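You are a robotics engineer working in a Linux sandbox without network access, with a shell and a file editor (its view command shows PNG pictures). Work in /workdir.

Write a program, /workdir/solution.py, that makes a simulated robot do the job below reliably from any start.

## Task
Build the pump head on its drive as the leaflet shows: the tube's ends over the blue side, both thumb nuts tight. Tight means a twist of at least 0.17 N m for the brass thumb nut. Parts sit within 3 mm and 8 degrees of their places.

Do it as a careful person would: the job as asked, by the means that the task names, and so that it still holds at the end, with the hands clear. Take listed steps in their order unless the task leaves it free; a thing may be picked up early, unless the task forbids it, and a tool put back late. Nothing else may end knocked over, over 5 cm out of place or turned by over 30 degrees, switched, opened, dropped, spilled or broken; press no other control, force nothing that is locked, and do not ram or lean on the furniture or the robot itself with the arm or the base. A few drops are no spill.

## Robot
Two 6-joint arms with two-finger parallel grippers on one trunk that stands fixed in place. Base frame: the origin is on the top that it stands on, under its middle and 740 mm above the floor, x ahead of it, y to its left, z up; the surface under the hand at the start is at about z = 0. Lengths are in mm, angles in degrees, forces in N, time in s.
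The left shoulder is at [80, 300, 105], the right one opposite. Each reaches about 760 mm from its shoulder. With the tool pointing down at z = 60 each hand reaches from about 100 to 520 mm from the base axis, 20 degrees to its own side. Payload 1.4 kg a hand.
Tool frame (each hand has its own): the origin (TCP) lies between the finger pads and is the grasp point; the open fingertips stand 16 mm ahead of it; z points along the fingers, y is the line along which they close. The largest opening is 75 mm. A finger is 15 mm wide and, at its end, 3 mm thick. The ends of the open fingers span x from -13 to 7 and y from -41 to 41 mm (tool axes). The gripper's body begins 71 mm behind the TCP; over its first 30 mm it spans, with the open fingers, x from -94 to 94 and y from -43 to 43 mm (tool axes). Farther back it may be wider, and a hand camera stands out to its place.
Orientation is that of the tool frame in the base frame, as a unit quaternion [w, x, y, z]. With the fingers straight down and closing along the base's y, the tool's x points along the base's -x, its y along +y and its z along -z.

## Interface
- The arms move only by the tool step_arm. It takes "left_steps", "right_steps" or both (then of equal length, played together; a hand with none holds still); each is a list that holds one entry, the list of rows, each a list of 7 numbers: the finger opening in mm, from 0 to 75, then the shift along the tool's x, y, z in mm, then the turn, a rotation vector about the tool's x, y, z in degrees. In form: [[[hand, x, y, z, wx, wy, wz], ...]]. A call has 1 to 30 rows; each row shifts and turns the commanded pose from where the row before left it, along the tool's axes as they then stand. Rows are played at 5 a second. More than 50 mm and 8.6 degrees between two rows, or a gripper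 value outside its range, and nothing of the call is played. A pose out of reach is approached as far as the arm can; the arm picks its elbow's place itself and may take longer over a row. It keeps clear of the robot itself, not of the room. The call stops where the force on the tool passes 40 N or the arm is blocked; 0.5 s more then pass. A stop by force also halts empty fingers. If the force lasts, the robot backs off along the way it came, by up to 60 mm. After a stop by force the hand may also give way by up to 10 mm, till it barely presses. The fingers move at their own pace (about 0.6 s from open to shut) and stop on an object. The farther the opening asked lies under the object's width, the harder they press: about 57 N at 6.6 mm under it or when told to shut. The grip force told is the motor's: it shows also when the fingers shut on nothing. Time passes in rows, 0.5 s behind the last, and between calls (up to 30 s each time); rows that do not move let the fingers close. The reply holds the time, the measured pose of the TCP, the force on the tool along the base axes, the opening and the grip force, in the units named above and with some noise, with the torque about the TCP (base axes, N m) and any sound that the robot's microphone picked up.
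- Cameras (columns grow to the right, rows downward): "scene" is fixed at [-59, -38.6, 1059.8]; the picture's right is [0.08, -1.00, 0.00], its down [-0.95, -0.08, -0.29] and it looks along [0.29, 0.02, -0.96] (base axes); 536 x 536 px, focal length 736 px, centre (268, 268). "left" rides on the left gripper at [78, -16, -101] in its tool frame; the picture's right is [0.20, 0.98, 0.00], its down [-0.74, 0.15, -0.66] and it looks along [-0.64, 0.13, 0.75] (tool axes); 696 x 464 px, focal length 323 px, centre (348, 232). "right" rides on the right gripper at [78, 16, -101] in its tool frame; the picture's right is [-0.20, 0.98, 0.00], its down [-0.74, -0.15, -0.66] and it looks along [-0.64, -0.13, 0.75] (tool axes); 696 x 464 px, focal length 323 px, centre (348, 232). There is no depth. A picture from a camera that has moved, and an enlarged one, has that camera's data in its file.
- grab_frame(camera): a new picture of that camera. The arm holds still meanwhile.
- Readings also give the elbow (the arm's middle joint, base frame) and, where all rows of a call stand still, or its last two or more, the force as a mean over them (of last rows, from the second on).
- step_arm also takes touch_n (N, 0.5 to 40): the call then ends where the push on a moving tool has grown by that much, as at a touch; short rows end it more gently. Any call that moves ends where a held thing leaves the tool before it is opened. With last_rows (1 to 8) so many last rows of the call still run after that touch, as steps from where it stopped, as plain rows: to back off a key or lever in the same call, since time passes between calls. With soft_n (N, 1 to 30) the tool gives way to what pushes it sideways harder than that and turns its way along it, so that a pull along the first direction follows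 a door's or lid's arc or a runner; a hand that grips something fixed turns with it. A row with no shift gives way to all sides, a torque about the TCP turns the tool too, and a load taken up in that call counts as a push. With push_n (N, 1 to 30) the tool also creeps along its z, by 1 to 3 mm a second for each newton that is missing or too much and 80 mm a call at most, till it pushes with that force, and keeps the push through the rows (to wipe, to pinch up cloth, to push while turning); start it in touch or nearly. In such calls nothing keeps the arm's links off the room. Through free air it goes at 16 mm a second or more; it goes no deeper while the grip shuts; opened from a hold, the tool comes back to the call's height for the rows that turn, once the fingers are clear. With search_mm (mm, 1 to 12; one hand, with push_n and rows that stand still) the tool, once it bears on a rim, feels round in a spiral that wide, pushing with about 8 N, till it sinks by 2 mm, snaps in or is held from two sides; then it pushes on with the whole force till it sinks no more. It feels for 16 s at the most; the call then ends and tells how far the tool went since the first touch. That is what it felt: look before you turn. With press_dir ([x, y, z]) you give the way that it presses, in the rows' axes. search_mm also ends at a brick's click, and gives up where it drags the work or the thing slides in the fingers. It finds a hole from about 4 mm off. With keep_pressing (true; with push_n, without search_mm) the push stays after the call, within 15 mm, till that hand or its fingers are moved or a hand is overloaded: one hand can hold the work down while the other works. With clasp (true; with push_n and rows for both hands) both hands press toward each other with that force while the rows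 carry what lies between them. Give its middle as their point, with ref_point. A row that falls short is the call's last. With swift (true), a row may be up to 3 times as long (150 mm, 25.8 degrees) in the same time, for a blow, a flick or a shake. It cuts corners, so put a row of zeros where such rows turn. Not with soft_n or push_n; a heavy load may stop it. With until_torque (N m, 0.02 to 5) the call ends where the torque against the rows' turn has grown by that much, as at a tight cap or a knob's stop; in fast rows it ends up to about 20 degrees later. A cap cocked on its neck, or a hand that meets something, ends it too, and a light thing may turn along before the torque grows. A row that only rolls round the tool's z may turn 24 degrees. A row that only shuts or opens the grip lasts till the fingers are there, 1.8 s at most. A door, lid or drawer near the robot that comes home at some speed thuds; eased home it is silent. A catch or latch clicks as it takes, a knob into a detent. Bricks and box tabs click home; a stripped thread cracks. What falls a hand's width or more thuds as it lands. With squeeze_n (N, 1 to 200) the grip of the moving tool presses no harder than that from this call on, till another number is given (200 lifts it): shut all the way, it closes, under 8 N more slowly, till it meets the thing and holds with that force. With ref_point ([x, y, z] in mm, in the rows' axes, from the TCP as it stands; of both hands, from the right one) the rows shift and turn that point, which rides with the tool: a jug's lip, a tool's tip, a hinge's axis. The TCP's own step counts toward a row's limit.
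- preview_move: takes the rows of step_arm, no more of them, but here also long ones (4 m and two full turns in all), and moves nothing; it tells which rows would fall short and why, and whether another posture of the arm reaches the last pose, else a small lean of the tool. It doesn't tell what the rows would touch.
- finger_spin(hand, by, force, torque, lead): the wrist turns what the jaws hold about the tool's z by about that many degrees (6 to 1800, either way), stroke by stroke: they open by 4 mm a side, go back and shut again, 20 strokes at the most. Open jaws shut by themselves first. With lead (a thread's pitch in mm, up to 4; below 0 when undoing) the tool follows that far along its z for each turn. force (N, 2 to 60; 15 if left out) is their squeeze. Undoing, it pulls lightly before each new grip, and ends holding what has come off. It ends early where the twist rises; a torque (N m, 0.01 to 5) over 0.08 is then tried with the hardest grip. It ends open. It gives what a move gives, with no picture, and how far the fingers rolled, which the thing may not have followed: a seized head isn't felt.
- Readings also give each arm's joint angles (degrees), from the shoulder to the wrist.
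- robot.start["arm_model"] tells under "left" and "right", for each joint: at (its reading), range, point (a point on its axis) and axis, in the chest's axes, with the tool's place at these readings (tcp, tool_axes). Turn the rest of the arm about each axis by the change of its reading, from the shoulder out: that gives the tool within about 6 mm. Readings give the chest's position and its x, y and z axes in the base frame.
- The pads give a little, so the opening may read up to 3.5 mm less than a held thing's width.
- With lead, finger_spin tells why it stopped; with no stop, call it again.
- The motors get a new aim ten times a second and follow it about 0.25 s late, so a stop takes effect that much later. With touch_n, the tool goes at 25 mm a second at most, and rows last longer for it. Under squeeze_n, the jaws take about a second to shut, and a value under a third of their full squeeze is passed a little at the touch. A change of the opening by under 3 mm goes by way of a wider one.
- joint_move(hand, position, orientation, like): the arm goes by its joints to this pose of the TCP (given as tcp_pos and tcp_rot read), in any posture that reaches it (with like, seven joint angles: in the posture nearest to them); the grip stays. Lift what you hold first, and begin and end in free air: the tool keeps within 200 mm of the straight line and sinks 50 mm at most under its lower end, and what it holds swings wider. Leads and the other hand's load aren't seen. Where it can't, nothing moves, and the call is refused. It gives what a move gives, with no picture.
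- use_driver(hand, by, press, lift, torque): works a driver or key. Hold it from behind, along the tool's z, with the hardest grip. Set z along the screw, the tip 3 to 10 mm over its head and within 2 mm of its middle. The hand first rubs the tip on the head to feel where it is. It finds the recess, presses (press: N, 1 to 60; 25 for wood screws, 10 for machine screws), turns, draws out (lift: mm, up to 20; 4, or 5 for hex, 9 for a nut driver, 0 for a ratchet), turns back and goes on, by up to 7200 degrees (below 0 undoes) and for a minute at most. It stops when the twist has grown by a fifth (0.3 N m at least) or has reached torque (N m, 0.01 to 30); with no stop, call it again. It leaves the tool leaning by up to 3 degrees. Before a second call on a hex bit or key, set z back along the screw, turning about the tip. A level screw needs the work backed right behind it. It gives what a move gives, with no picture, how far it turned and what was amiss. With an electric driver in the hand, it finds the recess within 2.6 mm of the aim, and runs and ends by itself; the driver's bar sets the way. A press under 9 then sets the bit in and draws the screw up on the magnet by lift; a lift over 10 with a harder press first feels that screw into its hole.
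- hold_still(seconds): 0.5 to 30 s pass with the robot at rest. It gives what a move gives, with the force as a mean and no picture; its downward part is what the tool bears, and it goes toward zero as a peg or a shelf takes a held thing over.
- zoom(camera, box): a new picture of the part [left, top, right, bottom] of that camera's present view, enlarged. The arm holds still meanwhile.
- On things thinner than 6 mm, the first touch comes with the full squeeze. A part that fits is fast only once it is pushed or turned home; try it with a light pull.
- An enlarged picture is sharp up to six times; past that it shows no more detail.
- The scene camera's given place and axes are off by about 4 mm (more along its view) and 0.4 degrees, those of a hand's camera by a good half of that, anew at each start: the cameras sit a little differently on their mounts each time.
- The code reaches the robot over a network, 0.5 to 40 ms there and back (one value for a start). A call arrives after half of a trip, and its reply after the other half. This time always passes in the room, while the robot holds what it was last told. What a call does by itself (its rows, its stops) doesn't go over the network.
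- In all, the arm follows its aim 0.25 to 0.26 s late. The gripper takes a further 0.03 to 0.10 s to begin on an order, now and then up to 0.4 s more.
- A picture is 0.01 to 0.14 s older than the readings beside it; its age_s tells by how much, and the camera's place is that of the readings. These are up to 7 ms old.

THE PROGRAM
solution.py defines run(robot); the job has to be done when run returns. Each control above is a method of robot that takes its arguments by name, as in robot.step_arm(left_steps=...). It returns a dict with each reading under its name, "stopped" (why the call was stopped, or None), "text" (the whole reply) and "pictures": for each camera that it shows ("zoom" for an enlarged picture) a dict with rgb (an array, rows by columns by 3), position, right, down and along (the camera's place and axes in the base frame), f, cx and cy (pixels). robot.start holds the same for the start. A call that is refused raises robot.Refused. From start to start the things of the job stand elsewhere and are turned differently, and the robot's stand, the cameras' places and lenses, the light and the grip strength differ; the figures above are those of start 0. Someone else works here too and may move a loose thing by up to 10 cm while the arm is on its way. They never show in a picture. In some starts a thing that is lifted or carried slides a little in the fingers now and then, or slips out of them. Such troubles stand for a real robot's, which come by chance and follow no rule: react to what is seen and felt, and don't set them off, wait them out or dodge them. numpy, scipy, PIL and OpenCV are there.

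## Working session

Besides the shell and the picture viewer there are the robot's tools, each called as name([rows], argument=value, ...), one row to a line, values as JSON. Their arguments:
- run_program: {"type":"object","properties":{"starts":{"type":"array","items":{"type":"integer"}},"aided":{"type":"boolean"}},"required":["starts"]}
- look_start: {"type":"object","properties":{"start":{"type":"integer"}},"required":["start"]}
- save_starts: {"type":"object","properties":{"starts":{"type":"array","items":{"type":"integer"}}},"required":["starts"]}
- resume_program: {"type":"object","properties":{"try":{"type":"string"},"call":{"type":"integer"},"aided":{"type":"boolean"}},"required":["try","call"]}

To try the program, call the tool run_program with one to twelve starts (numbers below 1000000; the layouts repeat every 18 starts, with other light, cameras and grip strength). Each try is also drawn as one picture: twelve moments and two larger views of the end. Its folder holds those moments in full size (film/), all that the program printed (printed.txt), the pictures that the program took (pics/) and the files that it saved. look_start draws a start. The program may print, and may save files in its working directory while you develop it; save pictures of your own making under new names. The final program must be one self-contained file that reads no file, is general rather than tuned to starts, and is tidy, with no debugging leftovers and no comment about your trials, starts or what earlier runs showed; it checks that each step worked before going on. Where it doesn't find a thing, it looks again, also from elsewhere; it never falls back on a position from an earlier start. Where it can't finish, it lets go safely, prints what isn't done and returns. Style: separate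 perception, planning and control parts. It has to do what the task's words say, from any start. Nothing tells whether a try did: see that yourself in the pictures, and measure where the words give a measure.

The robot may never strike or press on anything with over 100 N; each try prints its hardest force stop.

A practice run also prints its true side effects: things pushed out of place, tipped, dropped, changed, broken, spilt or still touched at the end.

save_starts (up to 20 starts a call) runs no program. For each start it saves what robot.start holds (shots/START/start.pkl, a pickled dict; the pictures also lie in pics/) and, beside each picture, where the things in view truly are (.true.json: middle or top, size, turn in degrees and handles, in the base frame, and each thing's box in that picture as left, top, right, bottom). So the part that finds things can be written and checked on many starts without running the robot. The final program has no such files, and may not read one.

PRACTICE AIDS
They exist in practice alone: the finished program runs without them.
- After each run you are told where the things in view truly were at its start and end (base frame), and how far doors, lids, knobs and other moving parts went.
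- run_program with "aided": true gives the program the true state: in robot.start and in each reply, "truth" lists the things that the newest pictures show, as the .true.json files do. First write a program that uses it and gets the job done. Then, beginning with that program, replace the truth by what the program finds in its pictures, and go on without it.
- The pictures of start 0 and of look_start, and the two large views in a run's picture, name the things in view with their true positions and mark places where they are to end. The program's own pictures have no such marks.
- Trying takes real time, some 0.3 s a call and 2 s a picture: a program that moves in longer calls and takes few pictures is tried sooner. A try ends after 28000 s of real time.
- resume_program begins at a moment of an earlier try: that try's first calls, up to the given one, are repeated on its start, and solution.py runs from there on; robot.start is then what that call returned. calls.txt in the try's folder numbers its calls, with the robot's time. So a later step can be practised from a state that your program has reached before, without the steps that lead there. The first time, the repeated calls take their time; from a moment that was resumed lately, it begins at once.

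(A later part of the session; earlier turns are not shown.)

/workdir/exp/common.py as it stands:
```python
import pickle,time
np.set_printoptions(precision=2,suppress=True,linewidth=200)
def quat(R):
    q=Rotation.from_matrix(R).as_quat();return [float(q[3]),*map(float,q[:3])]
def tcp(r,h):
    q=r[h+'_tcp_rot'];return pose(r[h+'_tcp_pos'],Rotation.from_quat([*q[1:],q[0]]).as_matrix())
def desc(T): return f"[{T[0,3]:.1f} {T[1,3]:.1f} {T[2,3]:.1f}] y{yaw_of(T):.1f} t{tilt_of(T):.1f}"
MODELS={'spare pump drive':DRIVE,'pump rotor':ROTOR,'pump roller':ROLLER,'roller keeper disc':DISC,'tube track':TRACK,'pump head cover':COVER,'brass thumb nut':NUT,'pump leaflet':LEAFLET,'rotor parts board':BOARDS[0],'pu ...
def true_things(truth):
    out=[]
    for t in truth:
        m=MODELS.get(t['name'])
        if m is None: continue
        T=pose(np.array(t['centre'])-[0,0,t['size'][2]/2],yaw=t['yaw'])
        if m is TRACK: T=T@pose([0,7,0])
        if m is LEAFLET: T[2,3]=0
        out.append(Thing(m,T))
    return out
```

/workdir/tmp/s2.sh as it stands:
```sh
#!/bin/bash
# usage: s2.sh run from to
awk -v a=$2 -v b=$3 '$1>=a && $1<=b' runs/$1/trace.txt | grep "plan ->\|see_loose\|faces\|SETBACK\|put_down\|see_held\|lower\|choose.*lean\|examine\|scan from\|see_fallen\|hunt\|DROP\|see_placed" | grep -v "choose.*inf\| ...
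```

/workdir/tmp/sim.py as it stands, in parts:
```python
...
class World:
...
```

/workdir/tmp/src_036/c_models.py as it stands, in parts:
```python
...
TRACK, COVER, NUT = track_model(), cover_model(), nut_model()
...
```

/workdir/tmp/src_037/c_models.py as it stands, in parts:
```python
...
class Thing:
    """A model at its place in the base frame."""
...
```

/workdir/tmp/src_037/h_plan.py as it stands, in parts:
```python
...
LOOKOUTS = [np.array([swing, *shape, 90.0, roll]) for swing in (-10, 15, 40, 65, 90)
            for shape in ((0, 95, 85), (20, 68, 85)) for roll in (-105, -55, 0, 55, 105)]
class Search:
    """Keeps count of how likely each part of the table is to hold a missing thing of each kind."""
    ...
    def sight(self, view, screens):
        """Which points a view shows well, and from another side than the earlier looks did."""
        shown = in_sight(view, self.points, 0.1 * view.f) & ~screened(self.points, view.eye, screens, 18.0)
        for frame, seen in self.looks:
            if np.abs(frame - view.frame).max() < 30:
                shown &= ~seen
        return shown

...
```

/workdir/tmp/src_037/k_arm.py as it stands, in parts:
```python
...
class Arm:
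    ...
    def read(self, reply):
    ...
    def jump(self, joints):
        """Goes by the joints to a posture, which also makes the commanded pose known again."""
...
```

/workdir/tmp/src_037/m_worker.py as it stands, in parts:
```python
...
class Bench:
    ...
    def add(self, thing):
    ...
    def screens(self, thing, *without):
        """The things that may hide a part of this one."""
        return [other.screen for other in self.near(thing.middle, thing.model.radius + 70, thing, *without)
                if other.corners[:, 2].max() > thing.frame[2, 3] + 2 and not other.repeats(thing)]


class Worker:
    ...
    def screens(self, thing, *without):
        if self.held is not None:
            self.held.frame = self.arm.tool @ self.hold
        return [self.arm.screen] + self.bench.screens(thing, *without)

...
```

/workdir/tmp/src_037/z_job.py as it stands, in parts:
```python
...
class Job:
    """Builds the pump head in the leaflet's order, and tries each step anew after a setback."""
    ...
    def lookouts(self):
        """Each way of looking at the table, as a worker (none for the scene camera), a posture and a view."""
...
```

View /workdir/tmp/a.png

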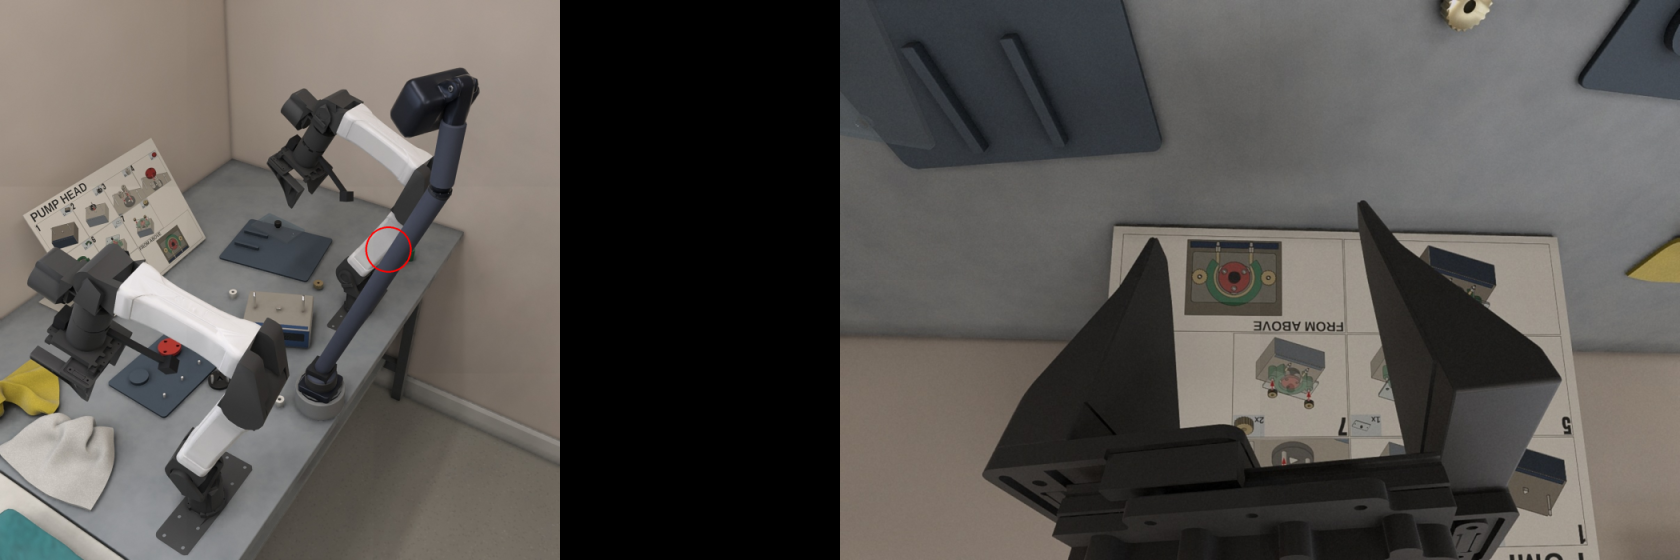

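```bash
cd /workdir; export OMP_NUM_THREADS=1 OPENBLAS_NUM_THREADS=1; cat > tmp/d3.py <<'EOF'
import sys,os;sys.argv=['x']
exec(open('/workdir/tmp/sim.py').read())
W=World(4,0);J=Job(W)
for w in J.workers: w.arm.jump(w.PARKED)
for t in W.T:
    if t.model is not TRACK: J.bench.add(Thing(t.model,t.frame))
print(J.bench.span)
S=Search([TRACK]);n=np.zeros(len(S.points),int);L=list(J.lookouts());print(len(L),len(LOOKOUTS)*2)
i=np.argmin(np.linalg.norm(S.points-[84,-534,15],axis=1))
for w,q,v in L:
    if w is None: continue
    s=S.sight(v,J.screens(w,q)+J.bench.tall);n+=s
    if s[i]: print(w.arm.hand,q,s.sum())
g=n.reshape(-1,28)
for row,y in zip(g[::2],range(-560,561,40)): print(f'{y:5d}',' '.join(f'{x:2d}' for x in row))
EOF
python3 tmp/d3.py; tmp/s2.sh 037_start102 217 275 | cut -c1-190 | head -30; grep -n "travel" runs/037_start102/trace.txt | awk '$2>225 && $2<275' | cut -c1-150
```

```text
(-700, 440)
75 100
 -560  0  0  1  0  0  0  0  0  0  1  0  1  1  1  1  1  1  1  1  1  2  2  2  2  2  1  2  2
 -520  0  0  0  1  1  0  0  1  1  0  2  2  2  1  2  1  0  1  1  2  3  3  2  2  1  2  2  2
 -480  0  0  0  1  1  1  1  1  1  1  0  2  3  2  3  1  1  2  3  3  3  3  2  2  3  2  3  3
 -440  0  0  0  0  1  1  1  2  2  1  1  2  3  3  5  4  2  3  2  3  3  3  5  6  5  6  5  4
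 -400  0  0  0  0  0  0  0  3  3  3  4  3  6  6  9 10 10  7  4  5  4  7  7  8  9  8  6  5
 -360  0  0  0  0  0  0  0  3  5  5  6  5  5  8 10  9  9 11  7  6  7  7  6  8 10  8  6  5
 -320  1  0  0  0  0  0  0  0  4  6  7  7  7  8  8 10 10 10  8  8  6  7  7  7  5  5  5  3
 -280  2  0  0  0  0  0  0  0  5  4  6  8  8  6 11 13 14 14 12 11  8  7  7  8  6  6  6  6
 -240  1  0  0  0  0  0  0  1  0  2  4  6  6  8  9 11 14 13  9  7  6  8  6 11 11 11  9  8
 -200  1  0  0  0  0  0  0  0  0  0  0  0  0  5  9  9 12 12 12 10 10  9 11 12 12 11 11  9
 -160  3  3  5  5  3  0  0  0  0  0  0  0  0  0  0  0 10 12 11  7  7  9  9 10  9 10  8  0
 -120  2  2  4  6  2  0  0  0  0  0  0  0  0  0  0  7  8  6  5  9 12 12 11  9  7  6  6  0
  -80  2  1  1  3  2  6  8  0  0  0  0  0  0  0  9 13 12 10 10  9 11 13  9  8  6  7  6  0
  -40  0  0  0  0  4  5  9 10 11  9  7  6  0  0  9 12 12 10 12 13 15 14 12  9  7  5  3  0
    0  0  0  0  0  0  4  8 14 10  8  9 10 10 13 16 18 14  8  8 10 12 14  8  6  6  4  2  0
   40  0  0  0  0  4  5  9 10 12 13 12 11 11 14 16 13 12 10 11 13 15 14 12  9  7  5  3  0
   80  1  1  1  3  2  5  9  9 12 12 12 15 19 17 17 14 13 10 11  9 13 13  9  8  5  6  6  0
  120  2  2  3  8  8  8  8  9 10 10 15 14 15 15 14 14 11  8  5  8 11 12 10  9  7  6  6  4
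  160  3  3  5  6  7  7  7  8  8 10  9 10 12 15 15 18 14 11 10  6  7  8  9 10  8  9  7  6
  200  1  0  0  0  0  0  0  5  6  8  9 10  8 13 15 13 12 10  9  8 10  9 11 12 11 10 10  8
  240  1  0  0  0  0  0  0  6  3  4  8  8  6  8  8  8 10 11  7  7  5  6  7  8  9  9  8  7
  280  2  0  0  0  0  0  0  0  5  4  7  7  5  5  8  9  9  9  7  6  6  5  4  5  3  4  4  4
  320  1  0  0  0  0  0  0  0  3  5  7  6  5  6  7  7  7  6  3  3  3  3  3  3  2  2  1  2
  360  0  0  0  0  0  0  0  1  3  3  4  3  3  4  6  4  4  5  2  1  3  3  3  3  3  3  2  2
  400  0  0  0  0  0  0  0  1  1  1  2  2  2  2  4  4  4  1  1  1  0  1  1  1  2  2  1  1
  440  0  0  0  0  0  0  0  1  1  1  1  1  1  1  3  3  1  1  1  1  1  0  1  1  1  1  1  1
  480  0  0  0  0  0  0  0  1  1  1  0  0  1  0  1  0  1  1  1  1  1  1  1  0  0  1  1  1
  520  0  0  0  0  0  0  0  1  1  0  0  0  0  0  1  0  0  0  0  0  1  1  1  1  0  0  0  0
  560  0  0  0  0  0  0  0  0  0  0  0  0  0  0  0  0  0  0  0  0  0  0  0  1  1  0  0  0
 217 285s DROPPED nut from [ 236. -317. 109.] [([296.0, -468.0, 8.0], 180)]
 233 292s scan from [ 68. -26. 1076.] cpu 1 (() ())
 239 298s examine nut s0.93 v1.0 [309.4 -467.3 -0.2] y8.2 t0.6
 239 298s examine nut s0.71 v1.0 [311.8 -473.3 12.1] y103.5 t90.0
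 239 298s scan from [ 298. -224. 267.] cpu 1 ((nut[309.4 -467.3 -0.2] y8.2 t0.6) ())
 239 298s plan -> (right nut[309.4 -467.3 -0.2] y8.2 t0.6 seat[-54. 0. 97.]) cpu 136
 245 308s hunt nut s0.88 v1.0 pic245 moved [ 7.6 -5.9 -13.7 0.2 0.4 -8.9]
 246 308s refine nut faces s0.54 v1.0 pic246 moved [ 0. -0. 0. 0. -0. 0.]
 246 308s refine nut faces s0.76 v1.0 pic246 moved [-0. -0. -0. -0. 0. 0.]
 243 303s choose -> -1.0 6.9 lean 20
 246 308s r see_loose -> nut[312.2 -466.5 14.8] y-120.1 t178.9
 248 308s plan -> (right nut[312.2 -466.5 14.8] y-120.1 t178.9 spot[110. -30. 0.] lying) cpu 145
 249 319s SETBACK in travel the right arm was stopped on its way: stopped in row 14 (right hand): the arm was blocked (forearm
 257 325s plan -> (right nut[312.2 -466.5 14.8] y-120.1 t178.9 spot[110. -30. 0.] lying) cpu 153
 263 341s hunt nut s0.90 v1.0 pic263 moved [ 0.6 2.7 8.7 -3.8 2.3 -9.6]
 264 341s refine nut faces s0.98 v1.0 pic264 moved [-0. 0. -0. 0. -0. 0.]
 264 341s refine nut faces s0.44 v1.0 pic264 moved [ 0.1 -0. 0. 0. 0. -0. ]
 261 336s choose -> -1.0 38.3 lean 30
 264 341s r see_loose -> nut[310.7 -468.1 14.8] y57.8 t176.4
 267 344s hunt nut s0.72 v1.0 pic267 moved [ 2.6 -1.1 7.6 -2.2 3.1 -0.1]
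 264 341s choose -> -1.0 46.8 lean 30
 272 352s r lower -> 4.2
 275 355s hunt nut s0.80 v0.8 pic275 moved [-1.5 2.4 3.5 -2.2 0.2 1.3]
 275 355s r see_held -> hold [ 5.62 -0.13 6.25] axis [-29.3 -2.38 49.18] width 23.2
 275 355s r put_down ((spot[110. -30. 0.] lying))
539: 234   298s     r travel -> q [-10.  -0.  95.  85.  90.  55.] at [ 320. -304.  170.]
548: 240   303s   r travel -> q [43. 33. 48. 83. 89. 39.] at [350.  15. 187.]
556: 244   308s   r travel -> q [-35.  -0. 121.  44.  86. -13.] at [ 306. -465.   54.]
694: 249   319s   SETBACK in travel the right arm was stopped on its way: stopped in row 14 (right hand): the arm was blocked (forearm on something ou
700: 254   325s     r travel -> q [ -9. -27.  99.  83.  89.   0.] at [ 250. -324.  242.]
825: 258   336s   r travel -> q [42. 34. 44. 86. 88. 38.] at [356.  11. 191.]
833: 262   341s   r travel -> q [-15.  32.  94.  80. 112. -49.] at [ 312. -459.   48.]
```

```bash
cd /workdir; ls; wc -l src/*.py; cat mk.sh; cat tmp/d3.py
```

```text
exp
mk.sh
pics
runs
shots
solution.py
src
start0
tmp
   149 src/a_geom.py
   170 src/b_shapes.py
   190 src/c_models.py
   259 src/d_fit.py
   223 src/e_find.py
    88 src/f_camera.py
   155 src/g_space.py
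   286 src/h_plan.py
   169 src/k_arm.py
   451 src/m_worker.py
   267 src/z_job.py
  2407 total
#!/bin/bash
# usage: mk.sh [experiment files]  -> solution.py
cd /workdir
if [ $# -eq 0 ]; then cat src/*.py > solution.py; else cat src/*.py exp/common.py "$@" > solution.py; fi
python3 -c "import ast;ast.parse(open('solution.py').read())"
import sys,os;sys.argv=['x']
exec(open('/workdir/tmp/sim.py').read())
W=World(4,0);J=Job(W)
for w in J.workers: w.arm.jump(w.PARKED)
for t in W.T:
    if t.model is not TRACK: J.bench.add(Thing(t.model,t.frame))
print(J.bench.span)
S=Search([TRACK]);n=np.zeros(len(S.points),int);L=list(J.lookouts());print(len(L),len(LOOKOUTS)*2)
i=np.argmin(np.linalg.norm(S.points-[84,-534,15],axis=1))
for w,q,v in L:
    if w is None: continue
    s=S.sight(v,J.screens(w,q)+J.bench.tall);n+=s
    if s[i]: print(w.arm.hand,q,s.sum())
g=n.reshape(-1,28)
for row,y in zip(g[::2],range(-560,561,40)): print(f'{y:5d}',' '.join(f'{x:2d}' for x in row))
```

```bash
cd /workdir; cat src/z_job.py
```

```text
# ---------------------------------------------------------------- control: the job

class Job:
    """Builds the pump head in the leaflet's order, and tries each step anew after a setback."""

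    ATTEMPTS, LOOKS, DETOUR = 7, 16, 8.0

    def __init__(self, robot):
        self.bench = Bench()
        self.scene = Camera(robot, "scene")
        self.workers = left, right = [Worker(robot, hand, self.bench) for hand in HANDS]
        left.other, right.other = right, left

    # -- finding things

    def screens(self, worker=None, joints=None):
        """The robot as the scene camera sees it, or as a worker's camera does from a posture."""
        screens = [(MAST, np.eye(4), 0.0), (ARM_BASES, np.eye(4), 0.0)]
        screens += [(arm_solid(w.arm.kinematics, w.arm.joints), np.eye(4), -15.0) for w in self.workers if w is not worker]
        return screens + ([(hand_solid(75), worker.arm.kinematics.forward(joints), 2.0)] if worker else [])

    def lookouts(self):
        """Each way of looking at the table, as a worker (none for the scene camera), a posture and a view."""
        yield None, None, self.scene.lens
        for worker in self.workers:
            space = worker.space(other_at=worker.PARKED)
            for joints in LOOKOUTS:
                tool = worker.arm.kinematics.forward(joints)
                if space.clearance(tool, 75)[0] > 25 and body_gap(worker.arm.kinematics, joints) > 15:
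                    yield worker, joints, worker.camera.lens_at(tool @ worker.camera.mount)

    def search(self, counts, looks):
        """Looks over the table, each time from where most is left to see, till so many things of each kind are known.

        Gives the doubtful things that were seen.
        """
        search, doubtful = Search(counts), []
        for thing in self.bench.lost:
            search.suspect(thing, 80, 20000)
        for _ in range(looks):
            wanted = [model for model, count in counts.items() if len(self.bench.all(model)) < count]
            if not wanted:
                break
            tall = self.bench.tall
            worker, joints, _ = max(self.lookouts(), key=lambda way: search.gain(way[2], self.screens(*way[:2]) + tall, wanted))
            if worker:
                worker.other.park()
                worker.travel(joints, 75.0)
                if not worker.camera.mount_score:
                    worker.camera.calibrate()
            view, screens = (worker.camera if worker else self.scene).mosaic(), self.screens(worker, worker and worker.arm.joints)
            found, unsure = scan(view, self.bench.things, screens, self.bench.shunned)
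            for thing in found:
                self.bench.add(thing)
            search.note(view, screens + self.bench.tall)
            for thing in unsure:
                search.suspect(thing, 20, 500)
            doubtful += unsure
        return doubtful

    def onlooker(self, thing):
        """The worker that can best look at a thing from above, as (cost, worker)."""
        return min(((worker.planner(thing).overlook()[0], worker) for worker in self.workers), key=first)

    def search_drive(self, model):
        for _ in range(2):
            if not self.bench.loose(model):
                worker = self.onlooker(self.bench.drive)[1]
                worker.other.park()
                worker.see_fallen(model)

    def find(self, model):
        """The loose things of a kind. If none is known they are looked for, and at last the likeliest is taken on trust."""
        bench = self.bench
        fallen = [thing for thing in bench.lost if thing.model is model and model is not DRIVE]
        if any(bench.drive.distance(thing.middle * [1, 1, 0]) < 30 for thing in fallen):
            self.search_drive(model)
        if not bench.loose(model):
            doubtful = [thing for thing in self.search({model: len(bench.all(model)) + 1}, self.LOOKS) if thing.model is model]
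            if fallen:
                self.search_drive(model)
            if doubtful and not bench.loose(model):
                bench.add(max(doubtful, key=lambda thing: sum(map(thing.repeats, doubtful))))
        if not bench.loose(model):
            bench.not_there.clear()
            raise Setback(f"no {model.name} can be found")
        return bench.loose(model)

    def locate_drive(self):
        """Measures the drive anew with the scene camera; a bare drive that is not nearby is looked for everywhere."""
        self.withdraw()
        drive, (model, track) = self.find(DRIVE)[0], self.bench.drive_looks
        view = self.scene.close_up(drive.corners, 110)
        poses = variants(drive.frame, view, range(-40, 41, 4))
        fit = examine(view, model, poses, 110, self.screens() + self.bench.screens(drive, *track))
        if fit.score > CLUES[DRIVE].sure:
            self.bench.move(drive, fit.frame)
        elif not any(thing.mounted for thing in self.bench.things):
            self.bench.lose(drive)
            self.bench.not_there.pop()
            self.find(DRIVE)

    # -- choosing

    def spots(self, part, workers):
        clutter = TableMap(self.scene.whole(), self.screens() + [part.screen]).clutter()
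        space = workers[0].space(part, other_at=Worker.PARKED)
        return free_spots(space, part.model, [worker.arm.kinematics.base for worker in workers], clutter)

    @staticmethod
    def detour_cost(taker, builder, part, spot, seat):
        """The cost of a part's way by a spot, which learns in which of its turns the builder can take the part on."""
        def builder_at(turn):
            return builder.planner(Thing(part.model, spot.frame(turn)), part)

        planner = taker.planner(part)
        if spot.lying:
            spot.onward += [builder_at(turn).choose(Spot(part.model, spot.place))[0] for turn in spot.turns]
            return planner.choose(spot)[0]
        rough = builder_at(0).onward_costs(spot, seat)
        spot.onward[rough >= rough.min() + 1.0] = np.inf
        cost, grasp = planner.choose(spot)
        return cost if grasp is None else cost + builder_at(spot.turns[planner.turn_for(spot, grasp)[0]]).choose(seat)[0]

    def detours(self, part, seat):
        """Ways of bringing a part to its seat by a free spot, as (cost, worker, part, spot)."""
        for taker, builder in itertools.product(self.workers, repeat=2):
            if reach_cost(taker.arm.kinematics, part.frame @ grip_for(part).grasps, 15).min() == np.inf:
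                continue
            if seat.costs(builder.arm.kinematics, seat.tools(GRIPS[part.model].grasps)).min() == np.inf:
                continue
            for spot in self.spots(part, (taker, builder)):
                if part.lying or not spot.lying:
                    yield self.detour_cost(taker, builder, part, spot, seat) + self.DETOUR, taker, part, spot

    def cheapest(self, seat):
        """The cheapest next move toward filling a seat, as a worker, a part and where it is to go; None if there is none."""
        parts = self.find(seat.model)
        plans = [(worker.planner(part).choose(seat)[0], worker, part, seat)
                 for part in parts if not part.lying for worker in self.workers]
        if min(map(first, plans), default=np.inf) > self.DETOUR + 6:
            plans += [plan for part in parts for plan in self.detours(part, seat)]
        cost, *plan = min(plans, key=first, default=[np.inf])
        return plan if cost < np.inf else None

    def inspect(self, part):
        cost, worker = self.onlooker(part)
        if cost < np.inf and part in self.bench.things:
            self.call(worker)
            worker.go_over(part)
            worker.see_loose(part)

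    def plan(self, seat):
        """The next move. Parts that seem out of reach are looked at closely before they are given up."""
        plan = self.cheapest(seat)
        if plan is None:
            for part in self.bench.loose(seat.model):
                self.inspect(part)
            plan = self.cheapest(seat)
        if plan is None:
            for part in self.bench.loose(seat.model):
                self.bench.lose(part, times=2)
            raise Setback(f"the {seat.model.name} is out of reach")
        return plan

    # -- doing

    def call(self, worker):
        """Makes a worker ready: the other one out of the way, and its own bias known."""
        worker.other.park()
        if worker.drive_bias is None and worker.meet_drive() > 28:
            self.locate_drive()
            worker.meet_drive()
        worker.arm.kinematics.bias = worker.drive_bias

    def fetch(self, seat):
        """Gets a part for the seat into a hand that can put it there; gives that worker."""
        for _ in range(8):
            worker, part, place = self.plan(seat)
            self.call(worker)
            if worker.pick(part, place):
                if place is seat:
                    return worker
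                worker.put_down([place])
        raise Setback(f"the {seat.model.name} cannot be brought to its seat")

    def mount(self, seat):
        self.fetch(seat).insert(seat)

    def fasten(self, thread):
        nuts = [nut for nut in self.bench.all(NUT) if nut.mounted and thread.centres(nut.frame)]
        if not nuts:
            worker = self.fetch(thread)
            nuts = [worker.held]
            worker.start_nut(thread)
        worker = min(self.workers, key=lambda worker: worker.planner(nuts[0]).twisting_grasp(thread)[0])
        self.call(worker)
        worker.tighten(nuts[0], thread)

    def recover(self):
        """Frees the hands after a setback."""
        for worker in self.workers:
            worker.get_clear()
        for worker in self.workers:
            if worker.held is not None:
                worker.put_down(self.spots(worker.held, [worker]))

    def steps(self):
        """The leaflet's steps, each as a name, an action and a seat."""
        drive = self.bench.drive
        yield "rotor", self.mount, Seat(ROTOR, drive, (0, 0, DECK), 8)
        rotor = self.bench.all(ROTOR)[0]
        for pin in PINS:
            yield "rollers", self.mount, Seat(ROLLER, rotor, (*pin, 8), 23)
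        yield "disc", self.mount, Seat(DISC, rotor, (0, 0, 24), 7)
        yield "track", self.mount, Seat(TRACK, drive, (0, 0, DECK), 46)
        yield "cover", self.mount, Seat(COVER, drive, (0, 0, DECK + 34), 12)
        for stud in STUDS + STUDS[:1]:
            yield "nuts", self.fasten, Thread(drive, stud)

    def insist(self, action, *arguments, anew=True):
        """Does an action; after a setback frees the hands, takes its bearings anew and does it again."""
        for attempt in range(self.ATTEMPTS):
            try:
                if attempt:
                    self.recover()
                if attempt and anew:
                    self.locate_drive()
                    for worker in self.workers:
                        worker.drive_bias = None
                return action(*arguments)
            except Setback as setback:
                trouble = setback
        raise trouble

    def survey(self):
        for worker in self.workers:
            worker.arm.jump(worker.PARKED)
        self.search({LEAFLET: 1, DRIVE: 1, **{model: CLUES[model].count for model in PARTS}}, 7)
        self.find(DRIVE)

    def withdraw(self):
        for worker in self.workers:
            worker.park()

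    def finish(self):
        self.recover()
        self.withdraw()

    def run(self):
        name = "survey"
        try:
            self.insist(self.survey)
            for name, action, seat in self.steps():
                self.insist(action, seat)
        except Setback as setback:
            print(f"Not done: {name} and all after it, because {setback}.")
        try:
            self.insist(self.finish, anew=False)
        except Setback as setback:
            print(f"The hands are not parked, because {setback}.")


def run(robot):
    Job(robot).run()
```

```bash
cd /workdir; cat src/h_plan.py
```

```text
# ---------------------------------------------------------------- planning: grasps and seats

class Grip:
    """How a kind of part is held: its width between the fingers, and tool poses in its frame, each with a cost.

    A part with a drop is let go that far over its seat, where the fingers would otherwise meet something.
    """

    def __init__(self, width, grasps, costs, drop=0.0):
        self.width, self.grasps, self.costs, self.drop = width, np.array(grasps), np.array(costs), drop
        self.opening, self.let_go = min(width + 14, 75.0), width + 8


ALL_ROUND = [((0, 0), heading) for heading in range(0, 360, 10)]
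TRACK_WALL = [(around(38.5, 0, start=angle, end=angle, count=1)[0, :2], angle + side)
              for angle in range(40, 141, 10) for side in (-90, 90)]


def grip_from_above(width, tips, spots=ALL_ROUND, lean_cost=0.1, drop=0.0, leans=range(-20, 31, 5)):
    """Grasps at spots, each a place and a heading, with the fingertips so high on the part."""
    grasps, costs = [], []
    for (place, heading), lean in itertools.product(spots, leans):
        turn = tool_down(heading, lean)
        dip = min((turn @ [x, 0, 4])[2] for x in (-4.5, 7))
        grasps.append(pose(np.array([*place, tips - dip]) - turn @ [0, 0, 12], turn))
        costs.append(lean_cost * abs(lean))
    return Grip(width, grasps, costs, drop)


def grip_lying(width, height, leans):
    """Grasps across a round part that lies with its x down: leaning toward its top, or from above to lay it another way."""
    turns = [tool_down(0 if lean > 0 else 180, lean) for lean in (*leans, 90, -90, 105, -105)]
    return Grip(width, [pose(UP * height - turn @ [1, 0, 12], turn) for turn in turns], [0, 1, 0, 1, 2, 2, 3, 3])


def grip_upside_down():
    """Grasps for a nut that stands on its top, as deep and leaning as far as the table allows."""
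    grip = grip_from_above(24.5, 3.7, lean_cost=0.0, leans=(-30, 42))
    return Grip(grip.width, NUT_TURNED_OVER @ grip.grasps, grip.costs)


GRIPS = {ROTOR: grip_from_above(50, 1.5), ROLLER: grip_from_above(19, 4.0), DISC: grip_from_above(50, 1.2),
         TRACK: grip_from_above(12, 25.0, TRACK_WALL, drop=3.5), COVER: grip_from_above(20, 10.0),
         NUT: grip_from_above(24.5, 4.5, lean_cost=0.2)}
LYING_GRIPS = {ROLLER: grip_lying(19, 8.0, (65, 70, -55, -62)), NUT: grip_lying(24.5, 9.5, (60, 65, -50, -55))}
UPSIDE_DOWN, TWIST = grip_upside_down(), grip_from_above(24.5, 6.0, ALL_ROUND[:1], lean_cost=0.2)


def grip_for(part):
    if part.model is NUT and tilt_of(part.frame) > 135:
        return UPSIDE_DOWN
    return LYING_GRIPS[part.model] if part.lying and part.model in LYING_GRIPS else GRIPS.get(part.model)


def reach_cost(kinematics, tools, rise):
    """A cost for working at tool poses and so far above them: infinite out of reach, small well inside it."""
    joints = np.array([kinematics.inverse(shifted(tools, UP * z)) for z in (0, rise, rise + 40)])
    margin, gap = kinematics.margin(joints[:2]).min(0), body_gap(kinematics, joints)
    gap = np.where(np.isnan(joints[2, ..., 2]), gap[:2].min(0), gap.min(0))
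    cost = np.maximum(9 - margin, 0) ** 2 / 15 + np.maximum(20 - gap, 0) ** 2 / 25
    cost += (np.maximum(55 - joints[0, ..., 2], 0) / 10) ** 2 + np.abs(joints[0, ..., 5]) / 200
    return np.where((margin > 2.0) & (gap > -3.0), cost, np.inf)


class Seat:
    """Where a part belongs on the thing that carries it; the entry is how far above that it first touches."""

    def __init__(self, model, carrier, offset, entry):
        self.model, self.carrier, self.offset, self.entry = model, carrier, offset, entry
        self.turns = np.arange(0, 360, model.period or 15)

    def frame(self, turn=0.0):
        return self.carrier.frame @ pose(self.offset, yaw=turn)

    def tools(self, grasps):
        """The tool's pose for each of the grasps and each of the seat's turns."""
        return np.array([self.frame(turn) @ grasps for turn in self.turns]).swapaxes(0, 1)

    def costs(self, kinematics, tools):
        return reach_cost(kinematics, tools, self.entry + 6)

    def entered(self, place):
        """Whether a part that is so placed in the seat's frame has got past the first touch."""
        return np.hypot(*place[:2, 3]) < 3.5 and place[2, 3] < self.entry - 2.5

    def holds(self, frame):
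        """Whether a part at that pose sits in the seat."""
        place = inv(self.frame()) @ frame
        turned_by = abs(wrap(yaw_of(place), self.model.period)) if self.model.period > 20 else 0
        return np.hypot(*place[:2, 3]) < 2.5 and place[2, 3] < 2.2 and tilt_of(place) < 5 and turned_by < 8


class Thread(Seat):
    """A nut's seat. Its turns run clockwise, and a turn is the better the longer a stroke can go on from it."""

    STEP, STROKE = 7.5, 20

    def __init__(self, carrier, stud):
        super().__init__(NUT, carrier, (*stud, DECK + 39), 7)
        self.turns = np.arange(0, -360, -self.STEP)

    def entered(self, place):
        aside = np.hypot(*place[:2, 3])
        return aside < 2.3 and place[2, 3] < self.entry - 0.8 - 4 * max(aside - 1.3, 0)

    def centres(self, frame):
        place = inv(self.frame()) @ frame
        return np.hypot(*place[:2, 3]) < 3 and place[2, 3] < self.entry + 2 and tilt_of(place) < 12

    def costs(self, kinematics, tools):
        costs = super().costs(kinematics, tools)
        ahead = np.array([np.roll(costs, -i, 1) for i in range(self.STROKE + 1)])
        within = np.logical_and.accumulate(ahead < np.inf)
        steps = within.sum(0) - 1
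        strain = np.where(within, ahead, 0).sum(0) / np.maximum(steps, 1)
        return np.where(steps >= 6, costs + strain + 120 / np.maximum(steps, 1) - 120 / self.STROKE, np.inf)


class Spot(Seat):
    """A free place on the table, on which a part is left to stand, or to lie on its side on the way to standing.

    Onward tells for each turn what it costs to go on from there.
    """

    def __init__(self, model, place, lying=False):
        super().__init__(model, Thing(None, pose(place)), (0, 0, 0), 10)
        self.place, self.lying, self.turns = place, lying, np.arange(0, 360, 20 if lying else 15)
        self.onward = np.full(len(self.turns), 16.0 * lying)

    def frame(self, turn=0.0):
        return laid(self.model, self.place, turn) if self.lying else super().frame(turn)

    def tipped(self, grasp):
        """A grasp that leans too far for the table, eased by leaving the part to tip into its rest; NaN if it would not."""
        middle, down = UP * self.model.height / 2, -self.frame()[2, :3]
        leans, most, (wide, high) = (-25, 36), 41, (self.model.radius, middle[2])
        if self.lying:
            leans, most, (wide, high) = (-35, 47), 20, (high, wide)
            grasp = pose(yaw=-math.degrees(math.atan2(grasp[1, 2], grasp[0, 2]))) @ grasp
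        lean = math.degrees(math.atan2(down @ grasp[:3, 0], down @ grasp[:3, 2]))
        tilt = lean - np.clip(lean, *leans)
        dip = wide * math.sin(math.radians(abs(tilt))) + high * math.cos(math.radians(tilt)) - high
        return shifted(turned(grasp, grasp[:3, 1] * tilt, middle), -down * dip) * (1 if abs(tilt) < most else np.nan)

    def tools(self, grasps):
        return super().tools(np.array([self.tipped(grasp) for grasp in grasps]))

    def costs(self, kinematics, tools):
        return super().costs(kinematics, tools) + self.onward


class Planner:
    """Chooses how one arm takes a part and brings it to its seat, shying from tool poses at which it has failed."""

    def __init__(self, space, eye, failures, part, grip):
        self.space, self.kinematics, self.eye, self.failures = space, space.kinematics, eye, failures
        self.part, self.grip = part, grip

    def doubt(self, tool):
        return sum(6 * math.exp(-(((tool - failed) * [2, 2, 2, 0.025]) ** 2).sum()) for failed in self.failures)

    def hidden(self, tool):
        """The share of the part that the hand's camera cannot see."""
        return self.space.hidden(apply(self.part.frame, self.part.model.cloud[::3]), apply(tool, self.eye))

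    def pick_cost(self, tool):
        hidden = self.hidden(shifted(tool, UP * 30))
        cost = 12 * hidden + (40 * self.hidden(shifted(tool, UP * 120)) if hidden else 0)
        return cost + self.space.crowding(tool, self.grip.opening, 40, self.part.corners[:, 2].min()) + self.doubt(tool)

    def seat_cost(self, tool, seat):
        last = shifted(tool, UP * self.grip.drop)
        return self.space.crowding(last, self.grip.let_go, max(seat.entry + 8, 20), 0.0) + self.doubt(tool)

    def overlook(self):
        """A tool pose high above the part, from which the camera sees all of its top, as (cost, pose)."""
        top, options = apply(self.part.frame, UP * DECK) if self.part.model is DRIVE else self.part.middle, []
        x, y = top[:2] - self.kinematics.base
        for aside, nearer in itertools.product((0, -40, 40, -80, 80), (0, 45)):
            turn, in_view = tool_down(math.degrees(math.atan2(y, x)) + aside), np.array([-20, 0, 135 - nearer])
            tool = eased(self.kinematics, pose(top - turn @ in_view, turn), pivot=in_view)
            cost = reach_cost(self.kinematics, tool, 0) + 15 * self.hidden(tool) + self.doubt(tool)
            options.append((cost + abs(aside) / 40 + nearer / 15, tool))
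        return min(options, key=first)

    def choose(self, seat, near=None):
        """The cheapest grasp as (cost, grasp); near is a tool pose that it should stay close to."""
        picks, places = self.part.frame @ self.grip.grasps, seat.tools(self.grip.grasps)
        costs = (self.grip.costs + reach_cost(self.kinematics, picks, 15))[:, None] + seat.costs(self.kinematics, places)
        if near is not None:
            costs += np.linalg.norm(picks[:, :3, :3] - near[:3, :3], axis=(1, 2))[:, None] * 5
        at_pick, at_seat, best = {}, {}, (np.inf, None)
        for i, j in zip(*np.unravel_index(np.argsort(costs, None), costs.shape)):
            least = min(at_pick.values(), default=0), min(at_seat.values(), default=0)
            if costs[i, j] + (sum(least) if len(at_pick) > 12 else 0) >= best[0]:
                break
            if i not in at_pick:
                at_pick[i] = self.pick_cost(picks[i])
            if costs[i, j] + at_pick[i] + least[1] < best[0]:
                key = tuple(np.round(places[i, j, :3].ravel() * ([8, 8, 8, 0.3] * 3)))
                if key not in at_seat:
                    at_seat[key] = self.seat_cost(places[i, j], seat)
                best = min(best, (costs[i, j] + at_pick[i] + at_seat[key], self.grip.grasps[i]), key=first)
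        return best

    def turn_for(self, seat, grasp):
        """The number of the best of the seat's turns for a grasp, with its cost."""
        tools = seat.tools(grasp[None])
        costs = [cost + self.seat_cost(tool, seat) if cost < np.inf else cost
                 for tool, cost in zip(tools[0], seat.costs(self.kinematics, tools)[0])]
        return int(np.argmin(costs)), min(costs)

    def onward_costs(self, spot, seat):
        """For each turn in which the part may be left on a spot, a cost for reaching it there and then its seat."""
        grasps = self.grip.grasps
        later = self.grip.costs + seat.costs(self.kinematics, seat.tools(grasps)).min(1)
        return (reach_cost(self.kinematics, spot.tools(grasps), 15) + later[:, None]).min(0)

    def stroke(self, thread, start, step=Thread.STEP):
        """Tool poses from a start clockwise round a stud, as far as the arm reaches and the hand is free."""
        tools = np.array([turned(start, UP * -step * i, thread.frame()[:3, 3]) for i in range(thread.STROKE + 1)])
        free = self.kinematics.margin(self.kinematics.inverse(tools)) > 1.0
        free &= self.space.clearance(shifted(tools, UP * 5), self.grip.opening) > 2.0
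        return tools[:max(np.logical_and.accumulate(free).sum(), 3)]

    def twisting_grasp(self, thread):
        """The tool's pose in a thread's frame from which the best stroke begins, as (cost, grasp)."""
        options = [(*self.turn_for(thread, grasp), cost, grasp) for grasp, cost in zip(TWIST.grasps, TWIST.costs)]
        turn, cost, extra, grasp = min(options, key=lambda option: option[1] + option[2])
        return cost + extra, pose(yaw=thread.turns[turn]) @ grasp


def free_spots(space, model, bases, clutter, count=3):
    """Places on the table with room for a part, handy for the arms that stand at the bases, the best first."""
    grid = table_grid((20, 480), (-420, 421), 15.0, 3.0).reshape(-1, 3)
    room = space.room(grid, model.radius + 60)
    if len(clutter):
        room = np.minimum(room, KDTree(clutter[:, :2]).query(grid[:, :2])[0])
    merit = np.where(room > model.radius + 4, np.minimum(room - model.radius, 45), -np.inf) - np.abs(grid[:, 1]) / 20
    for base in bases:
        merit -= 10 * ((np.linalg.norm(grid[:, :2] - base, axis=1) - 300) / 110) ** 4
    places = []
    while len(places) < count and merit.max() > -np.inf:
        places.append(grid[merit.argmax()] * [1, 1, 0])
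        merit[np.linalg.norm(grid - places[-1], axis=1) < 70] = -np.inf
    return [Spot(model, place, lying) for place in places for lying in (False, True) if model in LYING_GRIPS or not lying]


# ---------------------------------------------------------------- planning: where to look

LOOKOUTS = [np.array([swing, *shape, 90.0, roll]) for swing in (-10, 15, 40, 65, 90)
            for shape in ((0, 95, 85), (20, 68, 85)) for roll in (-105, -55, 0, 55, 105)]


class Search:
    """Keeps count of how likely each part of the table is to hold a missing thing of each kind."""

    def __init__(self, models):
        self.points = table_grid((-20, 540), (-560, 561), 20.0, 15.0).reshape(-1, 3)
        self.chance = {model: np.ones(len(self.points)) for model in models}
        self.looks = []

    def suspect(self, thing, spread, weight):
        if thing.model in self.chance:
            bell = np.exp(-((self.points - thing.middle)[:, :2] ** 2).sum(1) / 2 / spread ** 2) + 1e-9
            self.chance[thing.model] += weight * bell / bell.sum()

    def sight(self, view, screens):
        """Which points a view shows well, and from another side than the earlier looks did."""
        shown = in_sight(view, self.points, 0.1 * view.f) & ~screened(self.points, view.eye, screens, 18.0)
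        for frame, seen in self.looks:
            if np.abs(frame - view.frame).max() < 30:
                shown &= ~seen
        return shown

    def gain(self, view, screens, models):
        seen = self.sight(view, screens)
        return sum(self.chance[model][seen].sum() / self.chance[model].sum() for model in models)

    def note(self, view, screens):
        seen = self.sight(view, screens)
        self.looks.append((view.frame, seen))
        for chance in self.chance.values():
            chance[seen] *= 0.15
```

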